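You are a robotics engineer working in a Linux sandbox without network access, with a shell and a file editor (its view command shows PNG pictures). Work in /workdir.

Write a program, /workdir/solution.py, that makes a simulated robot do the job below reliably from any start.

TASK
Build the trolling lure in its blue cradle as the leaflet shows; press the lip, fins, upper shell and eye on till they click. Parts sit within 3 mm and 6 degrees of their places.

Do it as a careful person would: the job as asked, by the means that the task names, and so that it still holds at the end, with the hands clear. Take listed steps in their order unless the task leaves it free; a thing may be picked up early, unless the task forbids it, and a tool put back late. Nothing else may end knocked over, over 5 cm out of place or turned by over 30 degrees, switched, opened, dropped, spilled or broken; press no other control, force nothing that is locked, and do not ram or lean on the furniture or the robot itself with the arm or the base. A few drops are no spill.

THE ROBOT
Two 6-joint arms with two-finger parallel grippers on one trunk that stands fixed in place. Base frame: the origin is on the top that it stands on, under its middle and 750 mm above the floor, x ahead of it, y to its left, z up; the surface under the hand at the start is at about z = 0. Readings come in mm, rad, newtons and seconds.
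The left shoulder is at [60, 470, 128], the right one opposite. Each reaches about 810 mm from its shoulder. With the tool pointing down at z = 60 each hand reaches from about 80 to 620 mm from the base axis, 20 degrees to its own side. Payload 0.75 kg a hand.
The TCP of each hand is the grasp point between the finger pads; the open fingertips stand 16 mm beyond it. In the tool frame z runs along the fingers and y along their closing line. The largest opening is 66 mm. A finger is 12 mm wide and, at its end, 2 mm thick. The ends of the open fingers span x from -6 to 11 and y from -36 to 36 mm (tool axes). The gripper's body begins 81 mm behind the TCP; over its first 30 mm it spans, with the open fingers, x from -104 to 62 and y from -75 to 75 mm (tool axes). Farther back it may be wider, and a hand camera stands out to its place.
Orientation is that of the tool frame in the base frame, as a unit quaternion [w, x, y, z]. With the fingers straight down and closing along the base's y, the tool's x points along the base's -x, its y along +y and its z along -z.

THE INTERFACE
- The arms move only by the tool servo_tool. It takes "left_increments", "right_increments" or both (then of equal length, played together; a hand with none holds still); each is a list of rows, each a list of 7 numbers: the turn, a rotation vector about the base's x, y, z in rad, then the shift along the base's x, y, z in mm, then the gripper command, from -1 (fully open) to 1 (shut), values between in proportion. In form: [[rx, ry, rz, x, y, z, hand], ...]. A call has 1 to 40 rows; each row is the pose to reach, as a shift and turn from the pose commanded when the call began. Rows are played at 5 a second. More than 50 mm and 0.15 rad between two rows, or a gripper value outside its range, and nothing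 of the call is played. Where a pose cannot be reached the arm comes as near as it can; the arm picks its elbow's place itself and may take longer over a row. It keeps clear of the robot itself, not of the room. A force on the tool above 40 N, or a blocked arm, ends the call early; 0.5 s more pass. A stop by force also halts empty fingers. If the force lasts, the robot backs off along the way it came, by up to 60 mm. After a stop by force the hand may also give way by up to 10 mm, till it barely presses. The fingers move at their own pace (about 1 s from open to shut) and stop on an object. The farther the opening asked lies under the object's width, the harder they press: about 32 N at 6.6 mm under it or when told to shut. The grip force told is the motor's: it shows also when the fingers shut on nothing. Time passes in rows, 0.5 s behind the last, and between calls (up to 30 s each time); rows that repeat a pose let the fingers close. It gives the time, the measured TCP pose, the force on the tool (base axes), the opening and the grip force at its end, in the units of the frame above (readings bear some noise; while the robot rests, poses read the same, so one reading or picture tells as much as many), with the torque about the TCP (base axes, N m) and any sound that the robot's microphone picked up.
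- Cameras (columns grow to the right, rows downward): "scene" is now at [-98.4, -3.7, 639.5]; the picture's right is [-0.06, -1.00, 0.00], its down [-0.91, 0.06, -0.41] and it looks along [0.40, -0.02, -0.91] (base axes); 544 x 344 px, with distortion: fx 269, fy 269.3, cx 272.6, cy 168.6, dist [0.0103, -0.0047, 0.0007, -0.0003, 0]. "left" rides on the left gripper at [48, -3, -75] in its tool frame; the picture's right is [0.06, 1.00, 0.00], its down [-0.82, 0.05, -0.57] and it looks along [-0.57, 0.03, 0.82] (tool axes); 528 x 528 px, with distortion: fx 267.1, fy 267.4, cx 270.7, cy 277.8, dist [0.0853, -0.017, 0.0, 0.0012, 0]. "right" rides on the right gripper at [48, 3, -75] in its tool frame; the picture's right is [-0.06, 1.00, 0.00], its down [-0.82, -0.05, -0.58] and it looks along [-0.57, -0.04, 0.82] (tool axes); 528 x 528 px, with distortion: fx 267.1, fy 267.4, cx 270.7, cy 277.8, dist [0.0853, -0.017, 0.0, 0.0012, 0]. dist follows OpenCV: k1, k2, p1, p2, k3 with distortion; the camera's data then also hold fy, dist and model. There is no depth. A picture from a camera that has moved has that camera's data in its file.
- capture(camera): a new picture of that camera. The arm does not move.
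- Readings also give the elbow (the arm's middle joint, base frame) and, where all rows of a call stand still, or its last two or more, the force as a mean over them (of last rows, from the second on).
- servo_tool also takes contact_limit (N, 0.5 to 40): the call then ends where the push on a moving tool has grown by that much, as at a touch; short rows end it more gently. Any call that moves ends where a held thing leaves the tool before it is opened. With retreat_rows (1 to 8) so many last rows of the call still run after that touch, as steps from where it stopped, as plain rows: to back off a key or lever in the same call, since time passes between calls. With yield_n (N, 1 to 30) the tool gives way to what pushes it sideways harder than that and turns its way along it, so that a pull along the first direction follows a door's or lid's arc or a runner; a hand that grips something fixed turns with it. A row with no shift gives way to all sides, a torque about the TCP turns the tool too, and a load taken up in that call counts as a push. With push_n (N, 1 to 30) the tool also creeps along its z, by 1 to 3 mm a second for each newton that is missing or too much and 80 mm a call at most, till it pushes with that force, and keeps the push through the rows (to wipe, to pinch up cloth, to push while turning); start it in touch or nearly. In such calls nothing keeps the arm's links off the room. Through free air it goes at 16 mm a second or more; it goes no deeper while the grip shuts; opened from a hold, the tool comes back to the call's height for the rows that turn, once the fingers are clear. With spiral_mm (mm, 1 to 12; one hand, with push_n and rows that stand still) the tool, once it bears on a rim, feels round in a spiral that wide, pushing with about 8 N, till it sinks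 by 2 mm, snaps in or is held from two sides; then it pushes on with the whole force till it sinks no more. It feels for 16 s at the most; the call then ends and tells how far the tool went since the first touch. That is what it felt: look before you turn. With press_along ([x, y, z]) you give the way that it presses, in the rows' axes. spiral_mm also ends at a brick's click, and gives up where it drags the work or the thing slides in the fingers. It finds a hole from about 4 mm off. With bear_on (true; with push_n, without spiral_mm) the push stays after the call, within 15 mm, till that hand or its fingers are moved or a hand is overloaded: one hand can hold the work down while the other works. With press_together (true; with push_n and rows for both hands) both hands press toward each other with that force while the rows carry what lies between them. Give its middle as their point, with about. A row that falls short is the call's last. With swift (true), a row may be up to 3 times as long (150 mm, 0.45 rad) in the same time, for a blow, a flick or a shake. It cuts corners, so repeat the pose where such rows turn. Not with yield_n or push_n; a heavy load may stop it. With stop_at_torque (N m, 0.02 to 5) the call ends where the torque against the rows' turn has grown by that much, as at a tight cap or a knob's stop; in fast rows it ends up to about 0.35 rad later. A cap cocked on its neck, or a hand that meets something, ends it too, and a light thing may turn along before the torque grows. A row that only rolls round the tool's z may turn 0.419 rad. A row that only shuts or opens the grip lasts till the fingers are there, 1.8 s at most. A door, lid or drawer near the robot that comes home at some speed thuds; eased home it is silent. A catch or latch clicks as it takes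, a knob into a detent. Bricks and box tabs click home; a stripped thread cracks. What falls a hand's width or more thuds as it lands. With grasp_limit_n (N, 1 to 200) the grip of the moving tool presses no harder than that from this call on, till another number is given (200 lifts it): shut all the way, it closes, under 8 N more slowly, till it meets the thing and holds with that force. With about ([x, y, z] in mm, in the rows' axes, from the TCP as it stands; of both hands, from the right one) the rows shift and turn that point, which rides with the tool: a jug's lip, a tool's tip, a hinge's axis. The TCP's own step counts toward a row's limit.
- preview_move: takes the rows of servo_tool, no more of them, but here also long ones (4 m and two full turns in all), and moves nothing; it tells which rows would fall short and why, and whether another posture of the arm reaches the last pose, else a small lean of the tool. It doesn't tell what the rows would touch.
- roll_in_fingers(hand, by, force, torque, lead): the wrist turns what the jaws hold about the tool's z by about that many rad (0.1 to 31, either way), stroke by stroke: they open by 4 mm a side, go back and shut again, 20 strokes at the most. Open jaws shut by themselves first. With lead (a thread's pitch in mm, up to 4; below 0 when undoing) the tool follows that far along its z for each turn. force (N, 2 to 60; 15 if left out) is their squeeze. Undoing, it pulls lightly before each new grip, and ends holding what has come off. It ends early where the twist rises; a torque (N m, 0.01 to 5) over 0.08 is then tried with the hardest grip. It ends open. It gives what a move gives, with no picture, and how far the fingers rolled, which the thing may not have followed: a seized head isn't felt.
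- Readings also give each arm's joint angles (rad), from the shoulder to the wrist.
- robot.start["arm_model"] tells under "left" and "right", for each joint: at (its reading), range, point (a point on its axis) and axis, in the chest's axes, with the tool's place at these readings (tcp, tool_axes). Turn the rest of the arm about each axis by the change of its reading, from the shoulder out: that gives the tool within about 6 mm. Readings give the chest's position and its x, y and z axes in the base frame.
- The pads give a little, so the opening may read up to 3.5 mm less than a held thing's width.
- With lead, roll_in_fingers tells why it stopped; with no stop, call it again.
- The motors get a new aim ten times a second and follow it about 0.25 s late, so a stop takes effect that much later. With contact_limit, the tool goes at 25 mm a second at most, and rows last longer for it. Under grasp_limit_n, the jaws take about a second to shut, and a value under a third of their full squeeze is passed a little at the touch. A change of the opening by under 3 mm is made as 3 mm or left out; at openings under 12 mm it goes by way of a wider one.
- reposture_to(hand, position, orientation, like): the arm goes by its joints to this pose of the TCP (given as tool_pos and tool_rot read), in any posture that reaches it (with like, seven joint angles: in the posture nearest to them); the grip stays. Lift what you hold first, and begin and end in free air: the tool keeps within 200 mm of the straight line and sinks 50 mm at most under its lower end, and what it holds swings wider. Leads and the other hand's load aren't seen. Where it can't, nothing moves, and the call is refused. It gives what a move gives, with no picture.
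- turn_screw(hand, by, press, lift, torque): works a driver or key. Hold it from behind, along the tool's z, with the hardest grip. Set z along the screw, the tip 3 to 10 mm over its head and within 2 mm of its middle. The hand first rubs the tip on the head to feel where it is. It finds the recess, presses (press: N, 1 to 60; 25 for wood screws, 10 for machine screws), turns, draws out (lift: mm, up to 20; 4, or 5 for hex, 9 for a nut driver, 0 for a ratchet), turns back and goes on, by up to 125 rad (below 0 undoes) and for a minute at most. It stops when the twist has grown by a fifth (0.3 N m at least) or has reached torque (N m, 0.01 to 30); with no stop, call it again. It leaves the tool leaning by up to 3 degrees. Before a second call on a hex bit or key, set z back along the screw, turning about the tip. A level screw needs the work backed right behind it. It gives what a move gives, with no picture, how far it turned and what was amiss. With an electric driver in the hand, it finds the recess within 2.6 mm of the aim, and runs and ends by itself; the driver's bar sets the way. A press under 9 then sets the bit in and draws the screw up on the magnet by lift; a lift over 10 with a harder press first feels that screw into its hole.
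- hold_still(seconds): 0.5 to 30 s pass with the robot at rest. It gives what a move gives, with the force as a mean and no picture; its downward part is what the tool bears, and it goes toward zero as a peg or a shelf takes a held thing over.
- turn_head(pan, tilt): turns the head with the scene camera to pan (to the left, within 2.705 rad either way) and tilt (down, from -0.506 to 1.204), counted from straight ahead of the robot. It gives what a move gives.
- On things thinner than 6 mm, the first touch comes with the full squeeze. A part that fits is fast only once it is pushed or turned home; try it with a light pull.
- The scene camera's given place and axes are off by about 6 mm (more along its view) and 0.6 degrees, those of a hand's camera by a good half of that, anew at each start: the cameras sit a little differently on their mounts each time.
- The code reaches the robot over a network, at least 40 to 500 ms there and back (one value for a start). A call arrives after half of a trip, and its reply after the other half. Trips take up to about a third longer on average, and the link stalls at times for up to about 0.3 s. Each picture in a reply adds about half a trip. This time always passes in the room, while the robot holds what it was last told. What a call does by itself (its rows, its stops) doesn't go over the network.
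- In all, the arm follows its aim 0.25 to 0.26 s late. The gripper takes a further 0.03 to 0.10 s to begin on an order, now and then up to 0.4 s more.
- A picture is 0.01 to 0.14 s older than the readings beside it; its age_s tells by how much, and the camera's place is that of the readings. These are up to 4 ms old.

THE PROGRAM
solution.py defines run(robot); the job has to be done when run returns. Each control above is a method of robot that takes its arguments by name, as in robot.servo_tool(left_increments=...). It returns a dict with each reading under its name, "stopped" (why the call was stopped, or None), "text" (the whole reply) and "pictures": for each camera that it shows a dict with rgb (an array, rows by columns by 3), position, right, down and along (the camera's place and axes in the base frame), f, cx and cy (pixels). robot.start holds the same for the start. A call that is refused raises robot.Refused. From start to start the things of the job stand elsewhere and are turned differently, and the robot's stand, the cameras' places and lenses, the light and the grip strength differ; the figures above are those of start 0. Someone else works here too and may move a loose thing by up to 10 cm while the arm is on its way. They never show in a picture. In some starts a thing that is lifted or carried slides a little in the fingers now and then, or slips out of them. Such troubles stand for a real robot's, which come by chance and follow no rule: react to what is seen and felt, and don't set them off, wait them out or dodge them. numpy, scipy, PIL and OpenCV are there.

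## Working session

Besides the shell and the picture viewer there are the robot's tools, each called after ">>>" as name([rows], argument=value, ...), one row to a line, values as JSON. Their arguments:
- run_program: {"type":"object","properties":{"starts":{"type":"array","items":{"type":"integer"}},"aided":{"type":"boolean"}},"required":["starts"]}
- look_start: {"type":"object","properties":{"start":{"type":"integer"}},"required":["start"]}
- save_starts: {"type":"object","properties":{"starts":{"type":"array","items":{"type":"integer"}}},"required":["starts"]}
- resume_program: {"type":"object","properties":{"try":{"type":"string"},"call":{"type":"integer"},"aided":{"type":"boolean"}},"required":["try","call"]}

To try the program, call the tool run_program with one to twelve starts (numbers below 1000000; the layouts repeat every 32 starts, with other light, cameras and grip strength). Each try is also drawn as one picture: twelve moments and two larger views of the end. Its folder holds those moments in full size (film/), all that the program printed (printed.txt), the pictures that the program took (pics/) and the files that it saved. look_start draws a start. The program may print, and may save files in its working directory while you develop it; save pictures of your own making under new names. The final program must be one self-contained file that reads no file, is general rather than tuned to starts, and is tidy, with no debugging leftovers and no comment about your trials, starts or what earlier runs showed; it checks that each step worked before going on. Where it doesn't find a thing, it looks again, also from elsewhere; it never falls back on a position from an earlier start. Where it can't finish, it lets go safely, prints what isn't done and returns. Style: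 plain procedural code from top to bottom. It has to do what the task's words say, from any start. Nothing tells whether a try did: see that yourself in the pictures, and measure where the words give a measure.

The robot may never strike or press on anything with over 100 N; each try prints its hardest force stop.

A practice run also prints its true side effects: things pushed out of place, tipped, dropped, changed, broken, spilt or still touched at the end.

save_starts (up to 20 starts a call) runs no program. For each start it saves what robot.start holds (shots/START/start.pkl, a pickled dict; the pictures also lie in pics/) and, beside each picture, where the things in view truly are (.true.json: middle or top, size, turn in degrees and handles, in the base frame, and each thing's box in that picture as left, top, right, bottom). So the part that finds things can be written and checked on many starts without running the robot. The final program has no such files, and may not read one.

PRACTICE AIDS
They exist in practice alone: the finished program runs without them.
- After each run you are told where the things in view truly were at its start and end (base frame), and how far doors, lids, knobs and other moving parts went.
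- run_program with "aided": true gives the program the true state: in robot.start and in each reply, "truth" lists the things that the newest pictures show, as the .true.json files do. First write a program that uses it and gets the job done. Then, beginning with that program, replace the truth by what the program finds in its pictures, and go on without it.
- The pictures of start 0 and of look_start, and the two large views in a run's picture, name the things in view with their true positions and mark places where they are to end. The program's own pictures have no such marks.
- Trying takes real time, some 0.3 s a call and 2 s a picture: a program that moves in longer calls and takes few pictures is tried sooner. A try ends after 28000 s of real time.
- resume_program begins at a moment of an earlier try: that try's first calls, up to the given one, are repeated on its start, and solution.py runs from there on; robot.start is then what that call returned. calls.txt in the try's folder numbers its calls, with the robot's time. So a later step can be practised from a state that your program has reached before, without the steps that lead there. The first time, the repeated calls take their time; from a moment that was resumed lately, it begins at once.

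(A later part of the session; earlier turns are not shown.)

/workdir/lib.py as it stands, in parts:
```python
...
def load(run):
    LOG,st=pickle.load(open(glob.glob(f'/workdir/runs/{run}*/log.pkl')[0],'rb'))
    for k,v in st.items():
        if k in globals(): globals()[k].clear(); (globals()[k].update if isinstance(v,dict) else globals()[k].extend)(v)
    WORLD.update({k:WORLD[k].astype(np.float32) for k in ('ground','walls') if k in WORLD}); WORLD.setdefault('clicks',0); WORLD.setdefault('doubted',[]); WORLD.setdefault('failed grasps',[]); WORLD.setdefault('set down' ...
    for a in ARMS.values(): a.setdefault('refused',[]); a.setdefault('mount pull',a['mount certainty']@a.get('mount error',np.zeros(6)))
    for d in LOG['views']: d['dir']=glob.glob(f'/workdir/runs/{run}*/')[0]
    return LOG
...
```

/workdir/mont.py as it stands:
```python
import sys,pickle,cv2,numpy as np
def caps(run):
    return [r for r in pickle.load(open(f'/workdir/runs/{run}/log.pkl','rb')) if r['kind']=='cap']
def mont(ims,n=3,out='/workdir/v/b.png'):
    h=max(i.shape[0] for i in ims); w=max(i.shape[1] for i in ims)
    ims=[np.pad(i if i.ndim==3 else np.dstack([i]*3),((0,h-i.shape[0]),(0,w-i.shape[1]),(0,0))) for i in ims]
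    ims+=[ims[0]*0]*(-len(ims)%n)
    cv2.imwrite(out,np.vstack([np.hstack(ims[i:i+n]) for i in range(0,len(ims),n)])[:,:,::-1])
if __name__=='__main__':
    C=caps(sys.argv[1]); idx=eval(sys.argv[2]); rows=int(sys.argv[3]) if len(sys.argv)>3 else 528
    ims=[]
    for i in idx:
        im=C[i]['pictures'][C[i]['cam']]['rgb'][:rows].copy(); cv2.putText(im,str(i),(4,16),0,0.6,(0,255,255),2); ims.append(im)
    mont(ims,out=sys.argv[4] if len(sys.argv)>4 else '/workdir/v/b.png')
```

>>> run_program(starts=[8735,2276,2141,6280,1856,1942,2169,4162,4050,876])

```text
start 8735: the program ran to its end; ended at 1613 s after 955 calls; force stops 0; side effects: none; picture: runs/046_start8735/film.png
truly, at the start (base frame, mm): lower lure shell middle [318.0, 179.0, 24.0], turned -90.0 degrees; lead ballast weight middle [84.0, 282.0, 21.0], turned 47.0 degrees; lead ballast weight middle [281.0, 320.0, 21.0], turned 132.0 degrees; brass ballast weight middle [137.0, 349.0, 20.0], turned -65.0 degrees; brass ballast weight middle [64.0, 30.0, 10.0], turned -119.0 degrees; rattle ball middle [292.0, 52.0, 16.0], turned 138.0 degrees; hook swivel middle [240.0, 138.0, 23.0], turned -90.0 degrees; hook swivel middle [240.0, 76.0, 23.0], turned -90.0 degrees; hook swivel middle [240.0, 14.0, 23.0], turned -90.0 degrees; diving lip middle [246.0, -83.0, 31.0], turned -130.0 degrees; tail fin middle [113.0, -207.0, 24.0], turned -90.0 degrees; back fin middle [224.0, -262.0, 11.0], turned 7.0 degrees; belly fin middle [94.0, -127.0, 14.0], turned 26.0 degrees; upper lure shell middle [318.0, -90.0, 30.0], turned -90.0 degrees; lure eye middle [317.0, -219.0, 17.0], turned 112.0 degrees; lure work board middle [218.0, 50.0, 15.0], turned -90.0 degrees
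truly, at the end (base frame, mm): lower lure shell middle [146.0, 51.0, 34.0], turned -90.0 degrees; hook swivel middle [148.0, 153.0, 44.0], turned 90.0 degrees; diving lip middle [121.0, 153.0, 44.0], turned -90.0 degrees; tail fin middle [146.0, -63.0, 44.0], turned -89.0 degrees; back fin middle [174.0, 24.0, 44.0], turned -89.0 degrees; belly fin middle [127.0, -30.0, 44.0], turned -92.0 degrees; upper lure shell middle [146.0, 51.0, 54.0], turned -90.0 degrees; lure eye middle [151.0, 131.0, 62.0], turned 7.0 degrees; paint box middle [299.0, -640.0, 8.0], turned -175.0 degrees; art brush middle [484.0, -638.0, 126.0], turned 140.0 degrees; art brush middle [479.0, -655.0, 126.0], turned -172.0 degrees; lure work board middle [218.0, 50.0, 15.0], turned -90.0 degrees; art brush middle [486.0, -665.0, 125.0], turned -175.0 degrees; lure cradle middle [146.0, 53.0, 26.0], turned -90.0 degrees; steel parts dish middle [479.0, 650.0, 21.0], turned 90.0 degrees; tall glass middle [501.0, -651.0, 75.0], turned 90.0 degrees
The lure is built.

start 2276: the program ran to its end; ended at 1546 s after 858 calls; force stops 0; side effects: none; picture: runs/046_start2276/film.png
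truly, at the start (base frame, mm): lower lure shell middle [318.0, 129.0, 24.0], turned -90.0 degrees; lead ballast weight middle [300.0, 257.0, 21.0], turned 109.0 degrees; lead ballast weight middle [138.0, 299.0, 21.0], turned -150.0 degrees; brass ballast weight middle [197.0, 195.0, 20.0], turned 141.0 degrees; brass ballast weight middle [81.0, 162.0, 20.0], turned -64.0 degrees; rattle ball middle [270.0, 148.0, 16.0], turned -160.0 degrees; rattle ball middle [371.0, -59.0, 6.0], turned -145.0 degrees; hook swivel middle [240.0, 88.0, 23.0], turned -90.0 degrees; hook swivel middle [240.0, 26.0, 23.0], turned -90.0 degrees; hook swivel middle [240.0, -36.0, 23.0], turned -90.0 degrees; diving lip middle [246.0, -133.0, 31.0], turned -130.0 degrees; tail fin middle [137.0, -259.0, 14.0], turned -82.0 degrees; back fin middle [237.0, -316.0, 9.0], turned -174.0 degrees; belly fin middle [66.0, -97.0, 9.0], turned -144.0 degrees; upper lure shell middle [318.0, -140.0, 30.0], turned -90.0 degrees; lure eye middle [308.0, -289.0, 17.0], turned -43.0 degrees
truly, at the end (base frame, mm): lower lure shell middle [146.0, 2.0, 34.0], turned -90.0 degrees; hook swivel middle [123.0, 65.0, 44.0], turned -179.0 degrees; hook swivel middle [148.0, 103.0, 44.0], turned 91.0 degrees; diving lip middle [121.0, 104.0, 44.0], turned -91.0 degrees; tail fin middle [146.0, -112.0, 44.0], turned -90.0 degrees; back fin middle [174.0, -25.0, 44.0], turned -89.0 degrees; belly fin middle [127.0, -80.0, 44.0], turned -90.0 degrees; upper lure shell middle [146.0, 2.0, 54.0], turned -90.0 degrees; lure eye middle [151.0, 82.0, 62.0], turned 2.0 degrees; steel parts dish middle [479.0, 600.0, 21.0], turned 90.0 degrees; paint box middle [299.0, -690.0, 8.0], turned -175.0 degrees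; leaflet middle [490.0, 41.0, 133.0], turned -89.0 degrees; lure work board middle [218.0, 0.0, 15.0], turned -90.0 degrees; lure cradle middle [146.0, 3.0, 26.0], turned -90.0 degrees; tall glass middle [501.0, -701.0, 75.0], turned 90.0 degrees
The lure is built.

start 2141: the program ran to its end; ended at 1743 s after 1067 calls; force stops 0; side effects: none; picture: runs/046_start2141/film.png
truly, at the start (base frame, mm): lower lure shell middle [318.0, 129.0, 24.0], turned -90.0 degrees; lead ballast weight middle [88.0, 149.0, 21.0], turned -6.0 degrees; lead ballast weight middle [310.0, 306.0, 21.0], turned -48.0 degrees; brass ballast weight middle [178.0, 182.0, 20.0], turned -5.0 degrees; brass ballast weight middle [119.0, 191.0, 20.0], turned -164.0 degrees; rattle ball middle [370.0, 80.0, 6.0], turned 82.0 degrees; rattle ball middle [393.0, 134.0, 6.0], turned -172.0 degrees; hook swivel middle [240.0, 88.0, 23.0], turned -90.0 degrees; hook swivel middle [240.0, 26.0, 23.0], turned -90.0 degrees; hook swivel middle [240.0, -36.0, 23.0], turned -90.0 degrees; diving lip middle [216.0, -160.0, 26.0], turned -87.0 degrees; tail fin middle [63.0, -188.0, 8.0], turned 92.0 degrees; back fin middle [193.0, -336.0, 4.0], turned 167.0 degrees; belly fin middle [160.0, -256.0, 18.0], turned -148.0 degrees; upper lure shell middle [318.0, -140.0, 30.0], turned -90.0 degrees; lure eye middle [251.0, -279.0, 17.0], turned -35.0 degrees
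truly, at the end (base frame, mm): lower lure shell middle [146.0, 2.0, 34.0], turned -90.0 degrees; hook swivel middle [148.0, 104.0, 44.0], turned 91.0 degrees; diving lip middle [121.0, 105.0, 44.0], turned -90.0 degrees; tail fin middle [146.0, -111.0, 44.0], turned -90.0 degrees; back fin middle [174.0, -24.0, 44.0], turned -89.0 degrees; belly fin middle [127.0, -79.0, 44.0], turned -90.0 degrees; upper lure shell middle [146.0, 2.0, 54.0], turned -90.0 degrees; lure eye middle [151.0, 82.0, 62.0], turned -165.0 degrees; steel parts dish middle [479.0, 600.0, 21.0], turned 90.0 degrees; paint box middle [299.0, -690.0, 8.0], turned -175.0 degrees; art brush middle [484.0, -687.0, 126.0], turned 140.0 degrees; art brush middle [495.0, -681.0, 126.0], turned 108.0 degrees; lure work board middle [218.0, 0.0, 15.0], turned -90.0 degrees; lure cradle middle [146.0, 3.0, 26.0], turned -90.0 degrees; tall glass middle [501.0, -701.0, 75.0], turned 90.0 degrees; leaflet middle [495.0, -21.0, 133.0], turned -90.0 degrees
The lure is built.

start 6280: the program ran to its end; ended at 1388 s after 788 calls; force stops 0; side effects: none; picture: runs/046_start6280/film.png
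truly, at the start (base frame, mm): lower lure shell middle [418.0, 29.0, 24.0], turned -90.0 degrees; lead ballast weight middle [177.0, -19.0, 21.0], turned 94.0 degrees; lead ballast weight middle [326.0, 151.0, 21.0], turned -52.0 degrees; brass ballast weight middle [151.0, 174.0, 5.0], turned -88.0 degrees; brass ballast weight middle [304.0, 203.0, 20.0], turned 92.0 degrees; rattle ball middle [294.0, 58.0, 16.0], turned -91.0 degrees; rattle ball middle [346.0, 63.0, 16.0], turned -72.0 degrees; rattle ball middle [364.0, 93.0, 16.0], turned 115.0 degrees; hook swivel middle [340.0, -12.0, 23.0], turned -90.0 degrees; hook swivel middle [340.0, -74.0, 23.0], turned -90.0 degrees; hook swivel middle [340.0, -136.0, 23.0], turned -90.0 degrees; diving lip middle [332.0, -220.0, 29.0], turned -94.0 degrees; tail fin middle [213.0, -357.0, 24.0], turned -90.0 degrees; back fin middle [305.0, -399.0, 14.0], turned 62.0 degrees; belly fin middle [220.0, -280.0, 14.0], turned 44.0 degrees; upper lure shell middle [418.0, -240.0, 30.0], turned -90.0 degrees
truly, at the end (base frame, mm): lower lure shell middle [246.0, -98.0, 34.0], turned -90.0 degrees; hook swivel middle [230.0, -151.0, 44.0], turned -180.0 degrees; hook swivel middle [223.0, -35.0, 44.0], turned -180.0 degrees; hook swivel middle [248.0, 4.0, 44.0], turned 89.0 degrees; diving lip middle [221.0, 4.0, 44.0], turned -89.0 degrees; tail fin middle [246.0, -212.0, 44.0], turned -90.0 degrees; back fin middle [274.0, -125.0, 44.0], turned -90.0 degrees; belly fin middle [227.0, -179.0, 44.0], turned -91.0 degrees; upper lure shell middle [246.0, -98.0, 54.0], turned -90.0 degrees; lure eye middle [251.0, -18.0, 62.0], turned -178.0 degrees; lure cradle middle [246.0, -97.0, 26.0], turned -90.0 degrees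; lure work board middle [318.0, -100.0, 15.0], turned -90.0 degrees; steel parts dish middle [579.0, 500.0, 21.0], turned 90.0 degrees
The lure is built.

start 1856: the program ran to its end; ended at 1825 s after 1093 calls; force stops 0; side effects: none; picture: runs/046_start1856/film.png
truly, at the start (base frame, mm): lower lure shell middle [318.0, 79.0, 24.0], turned -90.0 degrees; lead ballast weight middle [79.0, 189.0, 21.0], turned -161.0 degrees; lead ballast weight middle [77.0, 232.0, 21.0], turned 12.0 degrees; brass ballast weight middle [266.0, 190.0, 20.0], turned 122.0 degrees; brass ballast weight middle [257.0, 248.0, 20.0], turned -20.0 degrees; rattle ball middle [246.0, 99.0, 16.0], turned -28.0 degrees; rattle ball middle [275.0, -48.0, 16.0], turned -9.0 degrees; hook swivel middle [240.0, 38.0, 23.0], turned -90.0 degrees; hook swivel middle [240.0, -24.0, 23.0], turned -90.0 degrees; hook swivel middle [240.0, -86.0, 23.0], turned -90.0 degrees; diving lip middle [205.0, -220.0, 26.0], turned 158.0 degrees; tail fin middle [74.0, -274.0, 12.0], turned 28.0 degrees; back fin middle [239.0, -281.0, 22.0], turned -172.0 degrees; belly fin middle [52.0, -129.0, 4.0], turned 143.0 degrees; upper lure shell middle [318.0, -190.0, 30.0], turned -90.0 degrees; lure eye middle [193.0, -399.0, 7.0], turned 156.0 degrees
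truly, at the end (base frame, mm): lower lure shell middle [146.0, -48.0, 34.0], turned -90.0 degrees; hook swivel middle [148.0, 54.0, 44.0], turned 90.0 degrees; hook swivel middle [123.0, 16.0, 44.0], turned 180.0 degrees; diving lip middle [121.0, 54.0, 44.0], turned -89.0 degrees; tail fin middle [147.0, -162.0, 44.0], turned -89.0 degrees; back fin middle [174.0, -75.0, 44.0], turned -90.0 degrees; belly fin middle [127.0, -130.0, 44.0], turned -91.0 degrees; upper lure shell middle [146.0, -48.0, 54.0], turned -90.0 degrees; lure eye middle [151.0, 32.0, 62.0], turned 5.0 degrees; steel parts dish middle [479.0, 550.0, 21.0], turned 90.0 degrees; lure work board middle [218.0, -50.0, 15.0], turned -90.0 degrees; lure cradle middle [146.0, -47.0, 26.0], turned -90.0 degrees; leaflet middle [488.0, -50.0, 133.0], turned -90.0 degrees; paint box middle [299.0, -740.0, 8.0], turned -175.0 degrees
The lure is built.

start 1942: the program ran to its end; ended at 1481 s after 957 calls; force stops 0; side effects: none; picture: runs/046_start1942/film.png
truly, at the start (base frame, mm): lower lure shell middle [318.0, 129.0, 24.0], turned -90.0 degrees; lead ballast weight middle [48.0, 122.0, 6.0], turned 91.0 degrees; lead ballast weight middle [278.0, 286.0, 21.0], turned 29.0 degrees; brass ballast weight middle [246.0, 235.0, 20.0], turned 118.0 degrees; brass ballast weight middle [130.0, 189.0, 20.0], turned 5.0 degrees; rattle ball middle [192.0, 290.0, 16.0], turned 80.0 degrees; rattle ball middle [266.0, 18.0, 16.0], turned -168.0 degrees; rattle ball middle [271.0, 157.0, 16.0], turned 163.0 degrees; hook swivel middle [240.0, 88.0, 23.0], turned -90.0 degrees; hook swivel middle [240.0, 26.0, 23.0], turned -90.0 degrees; hook swivel middle [240.0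, -36.0, 23.0], turned -90.0 degrees; diving lip middle [246.0, -133.0, 31.0], turned -130.0 degrees; tail fin middle [170.0, -168.0, 18.0], turned -85.0 degrees; back fin middle [193.0, -349.0, 4.0], turned -161.0 degrees; belly fin middle [102.0, -199.0, 14.0], turned 76.0 degrees; upper lure shell middle [318.0, -140.0, 30.0], turned -90.0 degrees
truly, at the end (base frame, mm): lower lure shell middle [146.0, 1.0, 34.0], turned -90.0 degrees; hook swivel middle [149.0, 103.0, 44.0], turned 90.0 degrees; hook swivel middle [124.0, 65.0, 44.0], turned -180.0 degrees; hook swivel middle [130.0, -50.0, 44.0], turned 180.0 degrees; diving lip middle [121.0, 103.0, 44.0], turned -90.0 degrees; tail fin middle [146.0, -113.0, 44.0], turned -90.0 degrees; back fin middle [174.0, -26.0, 44.0], turned -90.0 degrees; belly fin middle [127.0, -80.0, 44.0], turned -91.0 degrees; upper lure shell middle [146.0, 1.0, 54.0], turned -90.0 degrees; lure eye middle [152.0, 81.0, 62.0], turned -46.0 degrees; steel parts dish middle [479.0, 600.0, 21.0], turned 90.0 degrees; paint box middle [299.0, -690.0, 8.0], turned -175.0 degrees; lure work board middle [218.0, 0.0, 15.0], turned -90.0 degrees; lure cradle middle [146.0, 3.0, 26.0], turned -90.0 degrees; leaflet middle [479.0, -5.0, 133.0], turned -89.0 degrees; tall glass middle [501.0, -701.0, 75.0], turned 90.0 degrees
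The lure is built.

start 2169: the program ran to its end; ended at 1678 s after 1016 calls; force stops 0; side effects: none; picture: runs/046_start2169/film.png
truly, at the start (base frame, mm): lower lure shell middle [418.0, 79.0, 24.0], turned -90.0 degrees; lead ballast weight middle [166.0, 231.0, 11.0], turned -27.0 degrees; lead ballast weight middle [284.0, 155.0, 21.0], turned -77.0 degrees; brass ballast weight middle [419.0, 231.0, 20.0], turned -12.0 degrees; brass ballast weight middle [315.0, 275.0, 10.0], turned 22.0 degrees; rattle ball middle [313.0, -90.0, 16.0], turned 136.0 degrees; rattle ball middle [345.0, 98.0, 16.0], turned -169.0 degrees; hook swivel middle [340.0, 38.0, 23.0], turned -90.0 degrees; hook swivel middle [340.0, -24.0, 23.0], turned -90.0 degrees; hook swivel middle [340.0, -86.0, 23.0], turned -90.0 degrees; diving lip middle [346.0, -183.0, 31.0], turned -130.0 degrees; tail fin middle [179.0, -287.0, 12.0], turned 22.0 degrees; back fin middle [289.0, -254.0, 14.0], turned 79.0 degrees; belly fin middle [148.0, -169.0, 4.0], turned 32.0 degrees; upper lure shell middle [418.0, -190.0, 30.0], turned -90.0 degrees; lure work board middle [318.0, -50.0, 15.0], turned -90.0 degrees
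truly, at the end (base frame, mm): lower lure shell middle [246.0, -48.0, 34.0], turned -90.0 degrees; hook swivel middle [248.0, 53.0, 44.0], turned 90.0 degrees; diving lip middle [221.0, 54.0, 44.0], turned -91.0 degrees; tail fin middle [246.0, -162.0, 44.0], turned -90.0 degrees; back fin middle [274.0, -75.0, 44.0], turned -90.0 degrees; belly fin middle [227.0, -129.0, 44.0], turned -92.0 degrees; upper lure shell middle [246.0, -48.0, 54.0], turned -90.0 degrees; lure eye middle [251.0, 32.0, 62.0], turned -166.0 degrees; lure cradle middle [246.0, -47.0, 26.0], turned -90.0 degrees; lure work board middle [318.0, -50.0, 15.0], turned -90.0 degrees; steel parts dish middle [579.0, 550.0, 21.0], turned 90.0 degrees; paint box middle [399.0, -740.0, 8.0], turned -175.0 degrees
The lure is built.

start 4162: the program ran to its end; ended at 1441 s after 895 calls; force stops 0; side effects: none; picture: runs/046_start4162/film.png
truly, at the start (base frame, mm): lower lure shell middle [318.0, 129.0, 24.0], turned -90.0 degrees; lead ballast weight middle [86.0, 285.0, 21.0], turned -32.0 degrees; lead ballast weight middle [191.0, 165.0, 21.0], turned 180.0 degrees; brass ballast weight middle [149.0, 322.0, 10.0], turned 98.0 degrees; brass ballast weight middle [131.0, 280.0, 20.0], turned -166.0 degrees; rattle ball middle [266.0, 328.0, 6.0], turned -143.0 degrees; rattle ball middle [268.0, 201.0, 16.0], turned -90.0 degrees; hook swivel middle [240.0, 88.0, 23.0], turned -90.0 degrees; hook swivel middle [240.0, 26.0, 23.0], turned -90.0 degrees; hook swivel middle [240.0, -36.0, 23.0], turned -90.0 degrees; diving lip middle [246.0, -133.0, 31.0], turned -130.0 degrees; tail fin middle [54.0, -229.0, 9.0], turned -10.0 degrees; back fin middle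 [195.0, -262.0, 24.0], turned -173.0 degrees; belly fin middle [170.0, -158.0, 14.0], turned -79.0 degrees; upper lure shell middle [318.0, -140.0, 30.0], turned -90.0 degrees; lure eye middle [263.0, -290.0, 17.0], turned -124.0 degrees
truly, at the end (base frame, mm): lower lure shell middle [146.0, 2.0, 34.0], turned -90.0 degrees; hook swivel middle [123.0, 65.0, 44.0], turned 179.0 degrees; hook swivel middle [148.0, 103.0, 44.0], turned 89.0 degrees; hook swivel middle [130.0, -50.0, 44.0], turned 180.0 degrees; diving lip middle [121.0, 104.0, 44.0], turned -90.0 degrees; tail fin middle [146.0, -112.0, 44.0], turned -89.0 degrees; back fin middle [174.0, -25.0, 44.0], turned -89.0 degrees; belly fin middle [127.0, -79.0, 44.0], turned -92.0 degrees; upper lure shell middle [146.0, 2.0, 54.0], turned -90.0 degrees; lure eye middle [151.0, 82.0, 62.0], turned 101.0 degrees; steel parts dish middle [479.0, 600.0, 21.0], turned 90.0 degrees; leaflet middle [494.0, 95.0, 133.0], turned -89.0 degrees; paint box middle [299.0, -690.0, 8.0], turned -175.0 degrees; lure work board middle [218.0, 0.0, 15.0], turned -90.0 degrees; lure cradle middle [146.0, 3.0, 26.0], turned -90.0 degrees; tall glass middle [501.0, -701.0, 75.0], turned 90.0 degrees
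The lure is built.

start 4050: the program ran to its end; ended at 1508 s after 944 calls; force stops 0; side effects: none; picture: runs/046_start4050/film.png
truly, at the start (base frame, mm): lower lure shell middle [368.0, 129.0, 24.0], turned -90.0 degrees; lead ballast weight middle [241.0, 333.0, 6.0], turned 180.0 degrees; lead ballast weight middle [290.0, 330.0, 11.0], turned -52.0 degrees; brass ballast weight middle [316.0, 263.0, 20.0], turned -54.0 degrees; rattle ball middle [248.0, 212.0, 16.0], turned -162.0 degrees; rattle ball middle [378.0, -11.0, 16.0], turned -81.0 degrees; rattle ball middle [422.0, 142.0, 6.0], turned -11.0 degrees; hook swivel middle [290.0, 88.0, 23.0], turned -90.0 degrees; hook swivel middle [290.0, 26.0, 23.0], turned -90.0 degrees; hook swivel middle [290.0, -36.0, 23.0], turned -90.0 degrees; diving lip middle [296.0, -133.0, 31.0], turned -130.0 degrees; tail fin middle [105.0, -265.0, 9.0], turned 36.0 degrees; back fin middle [238.0, -261.0, 24.0], turned -90.0 degrees; belly fin middle [93.0, -203.0, 4.0], turned -80.0 degrees; upper lure shell middle [368.0, -140.0, 30.0], turned -90.0 degrees; lure eye middle [309.0, -308.0, 17.0], turned -105.0 degrees
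truly, at the end (base frame, mm): lower lure shell middle [196.0, 2.0, 34.0], turned -90.0 degrees; hook swivel middle [198.0, 104.0, 44.0], turned 89.0 degrees; hook swivel middle [174.0, 66.0, 44.0], turned -180.0 degrees; hook swivel middle [179.0, -50.0, 44.0], turned 180.0 degrees; diving lip middle [171.0, 104.0, 44.0], turned -90.0 degrees; tail fin middle [196.0, -112.0, 44.0], turned -90.0 degrees; back fin middle [224.0, -25.0, 44.0], turned -90.0 degrees; belly fin middle [177.0, -79.0, 44.0], turned -91.0 degrees; upper lure shell middle [196.0, 2.0, 54.0], turned -90.0 degrees; lure eye middle [201.0, 82.0, 62.0], turned -85.0 degrees; paint box middle [349.0, -690.0, 8.0], turned -175.0 degrees; steel parts dish middle [529.0, 600.0, 21.0], turned 90.0 degrees; lure cradle middle [196.0, 3.0, 26.0], turned -90.0 degrees; lure work board middle [268.0, 0.0, 15.0], turned -90.0 degrees; leaflet middle [542.0, -35.0, 133.0], turned -89.0 degrees
The lure is built.

start 876: the program ran to its end; ended at 1541 s after 987 calls; force stops 0; side effects: none; picture: runs/046_start876/film.png
truly, at the start (base frame, mm): lower lure shell middle [418.0, 79.0, 24.0], turned -90.0 degrees; lead ballast weight middle [322.0, 280.0, 11.0], turned 21.0 degrees; lead ballast weight middle [338.0, 235.0, 21.0], turned -151.0 degrees; brass ballast weight middle [384.0, 211.0, 20.0], turned -16.0 degrees; brass ballast weight middle [294.0, 195.0, 20.0], turned 8.0 degrees; rattle ball middle [234.0, 138.0, 16.0], turned -5.0 degrees; rattle ball middle [368.0, 167.0, 16.0], turned 78.0 degrees; rattle ball middle [370.0, -32.0, 16.0], turned 28.0 degrees; hook swivel middle [340.0, 38.0, 23.0], turned -90.0 degrees; hook swivel middle [340.0, -24.0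, 23.0], turned -90.0 degrees; hook swivel middle [340.0, -86.0, 23.0], turned -90.0 degrees; diving lip middle [346.0, -183.0, 31.0], turned -130.0 degrees; tail fin middle [213.0, -307.0, 24.0], turned -90.0 degrees; back fin middle [341.0, -391.0, 4.0], turned 50.0 degrees; belly fin middle [157.0, -145.0, 8.0], turned -95.0 degrees; upper lure shell middle [418.0, -190.0, 30.0], turned -90.0 degrees
truly, at the end (base frame, mm): lower lure shell middle [246.0, -49.0, 34.0], turned -90.0 degrees; hook swivel middle [247.0, 53.0, 44.0], turned 91.0 degrees; hook swivel middle [229.0, -101.0, 44.0], turned -180.0 degrees; hook swivel middle [223.0, 15.0, 44.0], turned 179.0 degrees; diving lip middle [221.0, 54.0, 44.0], turned -90.0 degrees; tail fin middle [246.0, -163.0, 44.0], turned -90.0 degrees; back fin middle [274.0, -76.0, 44.0], turned -89.0 degrees; belly fin middle [227.0, -130.0, 44.0], turned -93.0 degrees; upper lure shell middle [246.0, -49.0, 54.0], turned -90.0 degrees; lure eye middle [251.0, 31.0, 62.0], turned -50.0 degrees; lure cradle middle [246.0, -47.0, 26.0], turned -90.0 degrees; lure work board middle [318.0, -50.0, 15.0], turned -90.0 degrees; steel parts dish middle [579.0, 550.0, 21.0], turned 90.0 degrees; paint box middle [399.0, -740.0, 8.0], turned -175.0 degrees
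The lure is built.
```

```bash
cd /workdir; d=runs/046_start8735; ls $d; head -5 $d/calls.txt | cut -c1-250; ls $d/pics | tail -4; cat $(ls $d/pics/*.json | tail -1) | cut -c1-600; for d in runs/046_start*; do echo $d $(grep -c -i "left the tool" $d/calls.txt) $(grep -o -i -E "snap|click|thud|pop|crack" $d/calls.txt | sort | uniq -c | tr '\n' ' '); done; cut -d' ' -f3- runs/046_start*/calls.txt | sed 's/[-0-9.]\+/N/g' | cut -c1-110 | sort | uniq -c | sort -rn | head -20; cmp solution.py runs/046_start876/solution.py && echo same
```

```text
calls.txt
film
film.png
pics
printed.txt
solution.py
1 3.1 s servo_tool
2 7.0 s servo_tool
3 9.4 s servo_tool
4 9.6 s capture
5 13.6 s servo_tool
992_right.json
992_right.png
994_left.json
994_left.png
{"position": [278.4, 216.0, 160.8], "right": [0.0645, 0.9, -0.431], "down": [0.9943, -0.0947, -0.0491], "along": [-0.085, -0.4252, -0.901], "f": 267.1, "cx": 270.7, "cy": 277.8, "fy": 267.4, "dist": [0.0853, -0.017, 0.0, 0.0012, 0], "model": "radial", "age_s": 0.115}
runs/046_start1856 0
runs/046_start1942 0
runs/046_start2141 0
runs/046_start2169 0
runs/046_start2276 0
runs/046_start4050 0
runs/046_start4162 0
runs/046_start6280 0
runs/046_start8735 0
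runs/046_start876 0
   7374 s servo_tool
   2186 s capture
same
```

```bash
cd /workdir; cat > t118.py <<'E'
import glob,json,cv2,numpy as np,re
from mont import mont
C={8735:(146,51),2276:(146,2),2141:(146,2),6280:(246,-98),1856:(146,-48),1942:(146,1),2169:(246,-48),4162:(146,2),4050:(196,2),876:(246,-49)}
def proj(c,P):
    R=np.array([c['right'],c['down'],c['along']]); q=(P-c['position'])@R.T
    u=q[:,:2]/np.maximum(q[:,2:],1); r=(u**2).sum(1,keepdims=True); u=u*(1+c['dist'][0]*r+c['dist'][1]*r*r)
    return u*c['f']+[c['cx'],c['cy']],q[:,2]
ims=[]
for s,(x,y) in C.items():
    F=sorted(glob.glob(f'runs/046_start{s}/pics/*_[lr]*.png'),key=lambda f:int(f.split('/')[-1].split('_')[0]))
    got=[]
    for f in F[::-1]:
        c=json.load(open(f[:-3]+'json')); P=np.array([[x+a,y+b,44.] for a in(-16,0,16) for b in range(-40,71,10)])
        uv,z=proj(c,P)
        if z.min()<60 or z.max()>230 or uv.min()<5 or uv.max()>520 or c['along'][2]>-.7: continue
        im=cv2.imread(f)[:,:,::-1]; px=im[uv[:,1].astype(int),uv[:,0].astype(int)].astype(float)+6
        sat=np.log(px.max(1)/px.min(1))
        if np.median(sat)<.55 and np.percentile(px.mean(1),70)>90:
            a=np.arange(-70,60,.36); b=np.arange(-145,150,.36); B,A=np.meshgrid(b,a)
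            m,_=proj(c,np.c_[x+A.ravel(),y+B.ravel(),44+0*A.ravel()])
            o=cv2.remap(np.ascontiguousarray(im),m.reshape(*A.shape,2).astype(np.float32),None,cv2.INTER_CUBIC)
            o=np.ascontiguousarray(cv2.resize(o,(520,229),interpolation=cv2.INTER_AREA)); cv2.putText(o,'%d %s/%s'%(s,f.split('/')[-1][:-4],F[-1].split('/')[-1].split('_')[0]),(4,16),0,.5,(0,255,255),2); got.append(o)
            if len(got)==3: break
    ims+=got+[np.zeros((229,520,3),np.uint8)]*(3-len(got))
mont(ims[:15],3,'v/b.png'); mont(ims[15:],3,'v/c.png')
E
python3 t118.py
```

```text
(no output)
```

View /workdir/v/b.png

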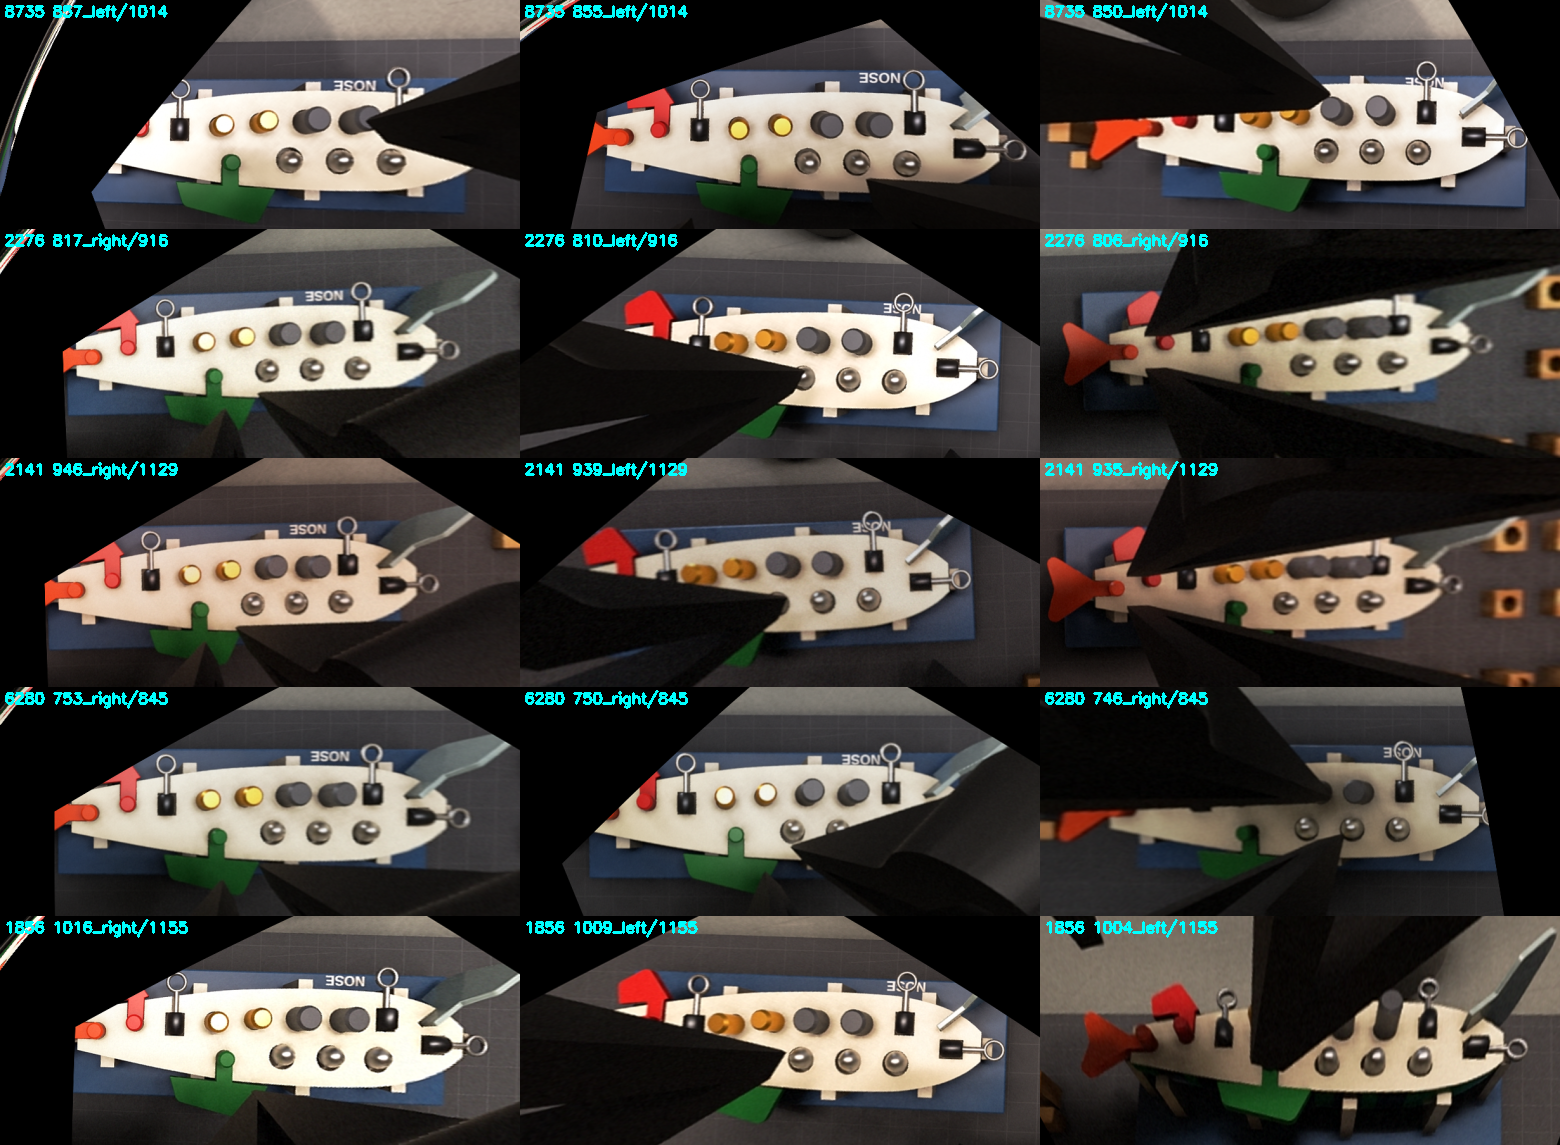

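View /workdir/v/c.png

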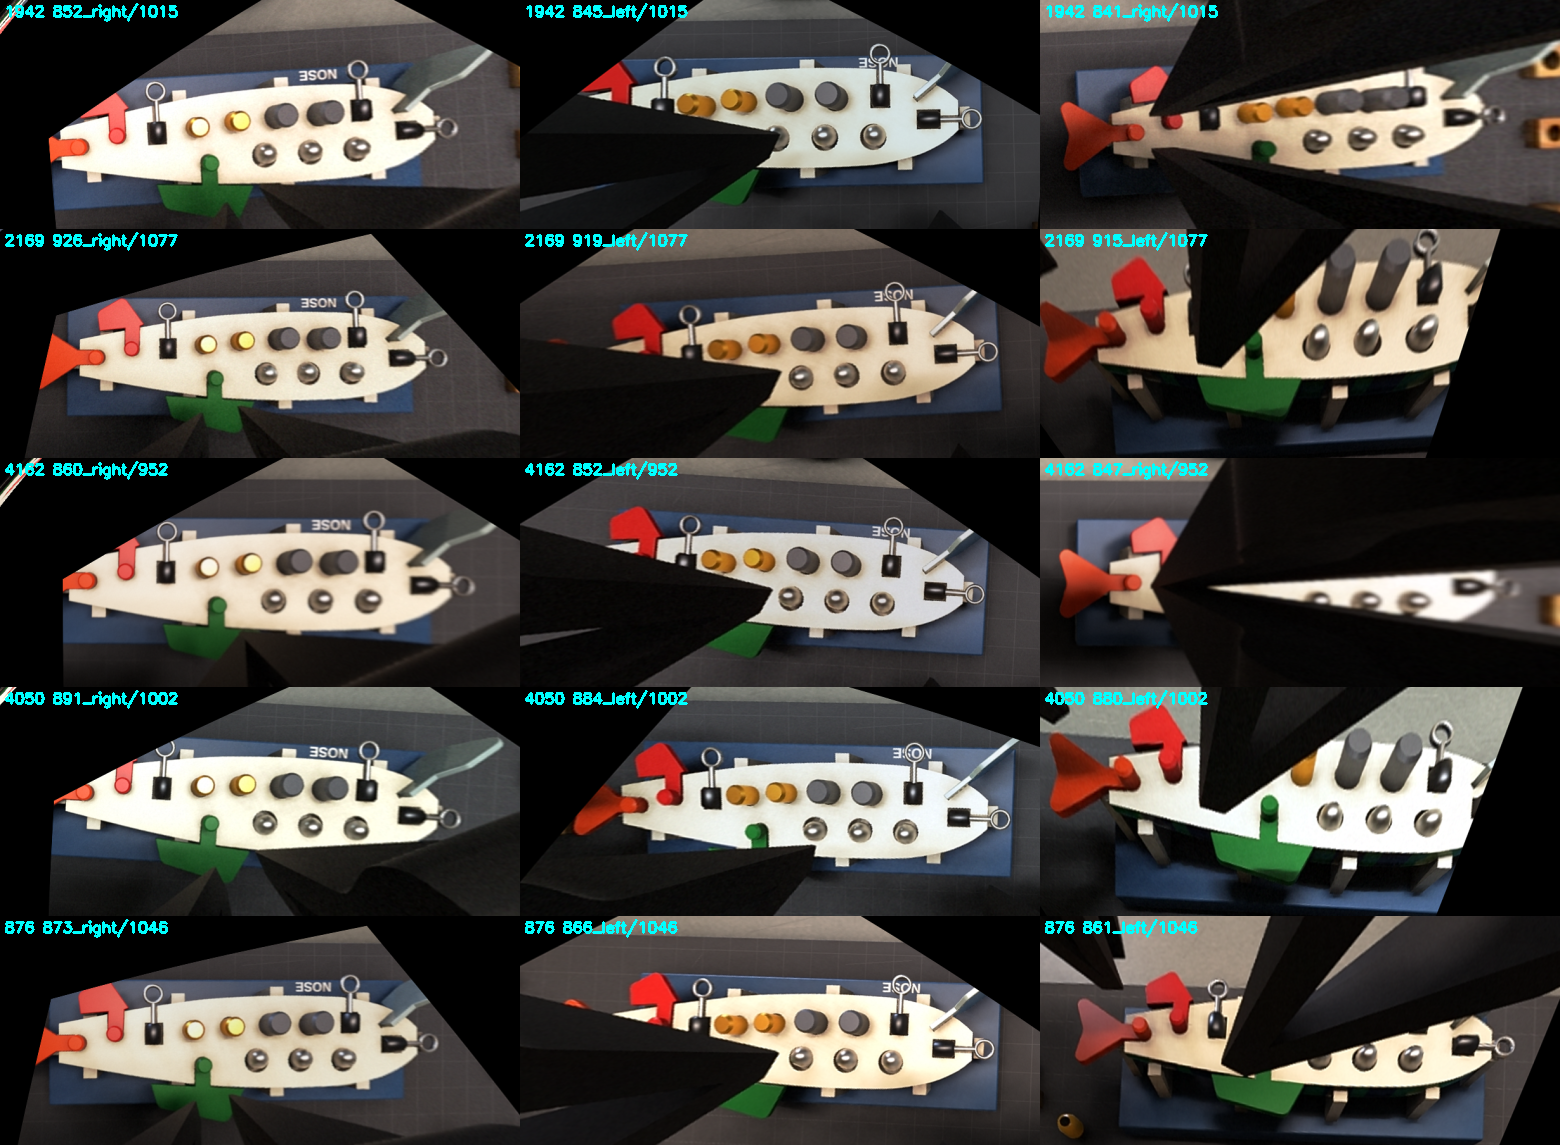

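```bash
cd /workdir; ls runs/046_start876/film; python3 - <<'E'
import glob,cv2,numpy as np
from mont import mont
ims=[]
for d in sorted(glob.glob('runs/046_start*')):
    im=cv2.imread(d+'/film.png')[:,:,::-1]; h,w=im.shape[:2]
    if not ims: print(im.shape)
    o=np.ascontiguousarray(cv2.resize(im[int(h*.58):],(780,int(780*h*.42/w)),interpolation=cv2.INTER_AREA)); cv2.putText(o,d.split('start')[1],(4,o.shape[0]-8),0,.6,(0,255,255),2); ims.append(o)
mont(ims,2)
E
cat runs/046_start*/printed.txt | sort | uniq -c
```

```text
00_0s.png
01_39s.png
02_91s.png
03_160s.png
04_251s.png
05_351s.png
06_546s.png
07_751s.png
08_925s.png
09_1081s.png
10_1332s.png
11_1541s.png
(1000, 1280, 3)
     10 The lure is built.
```

View /workdir/v/b.png

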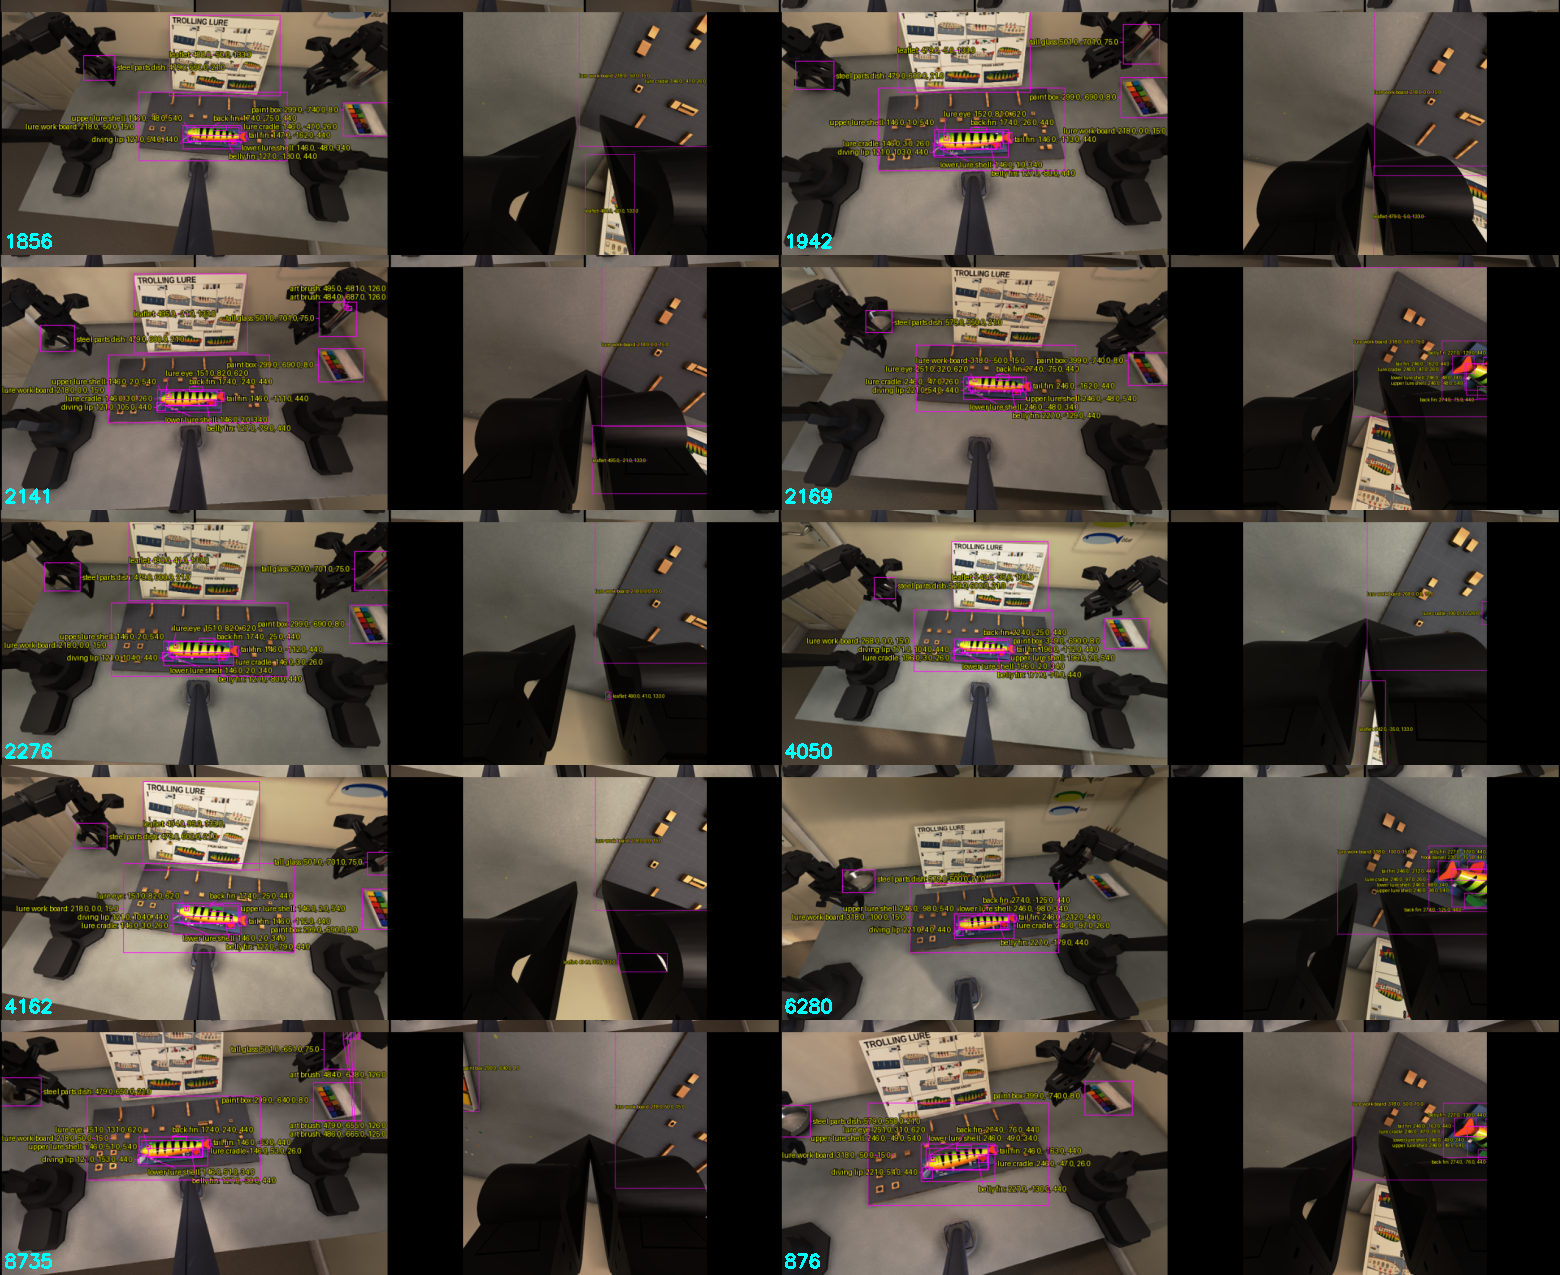

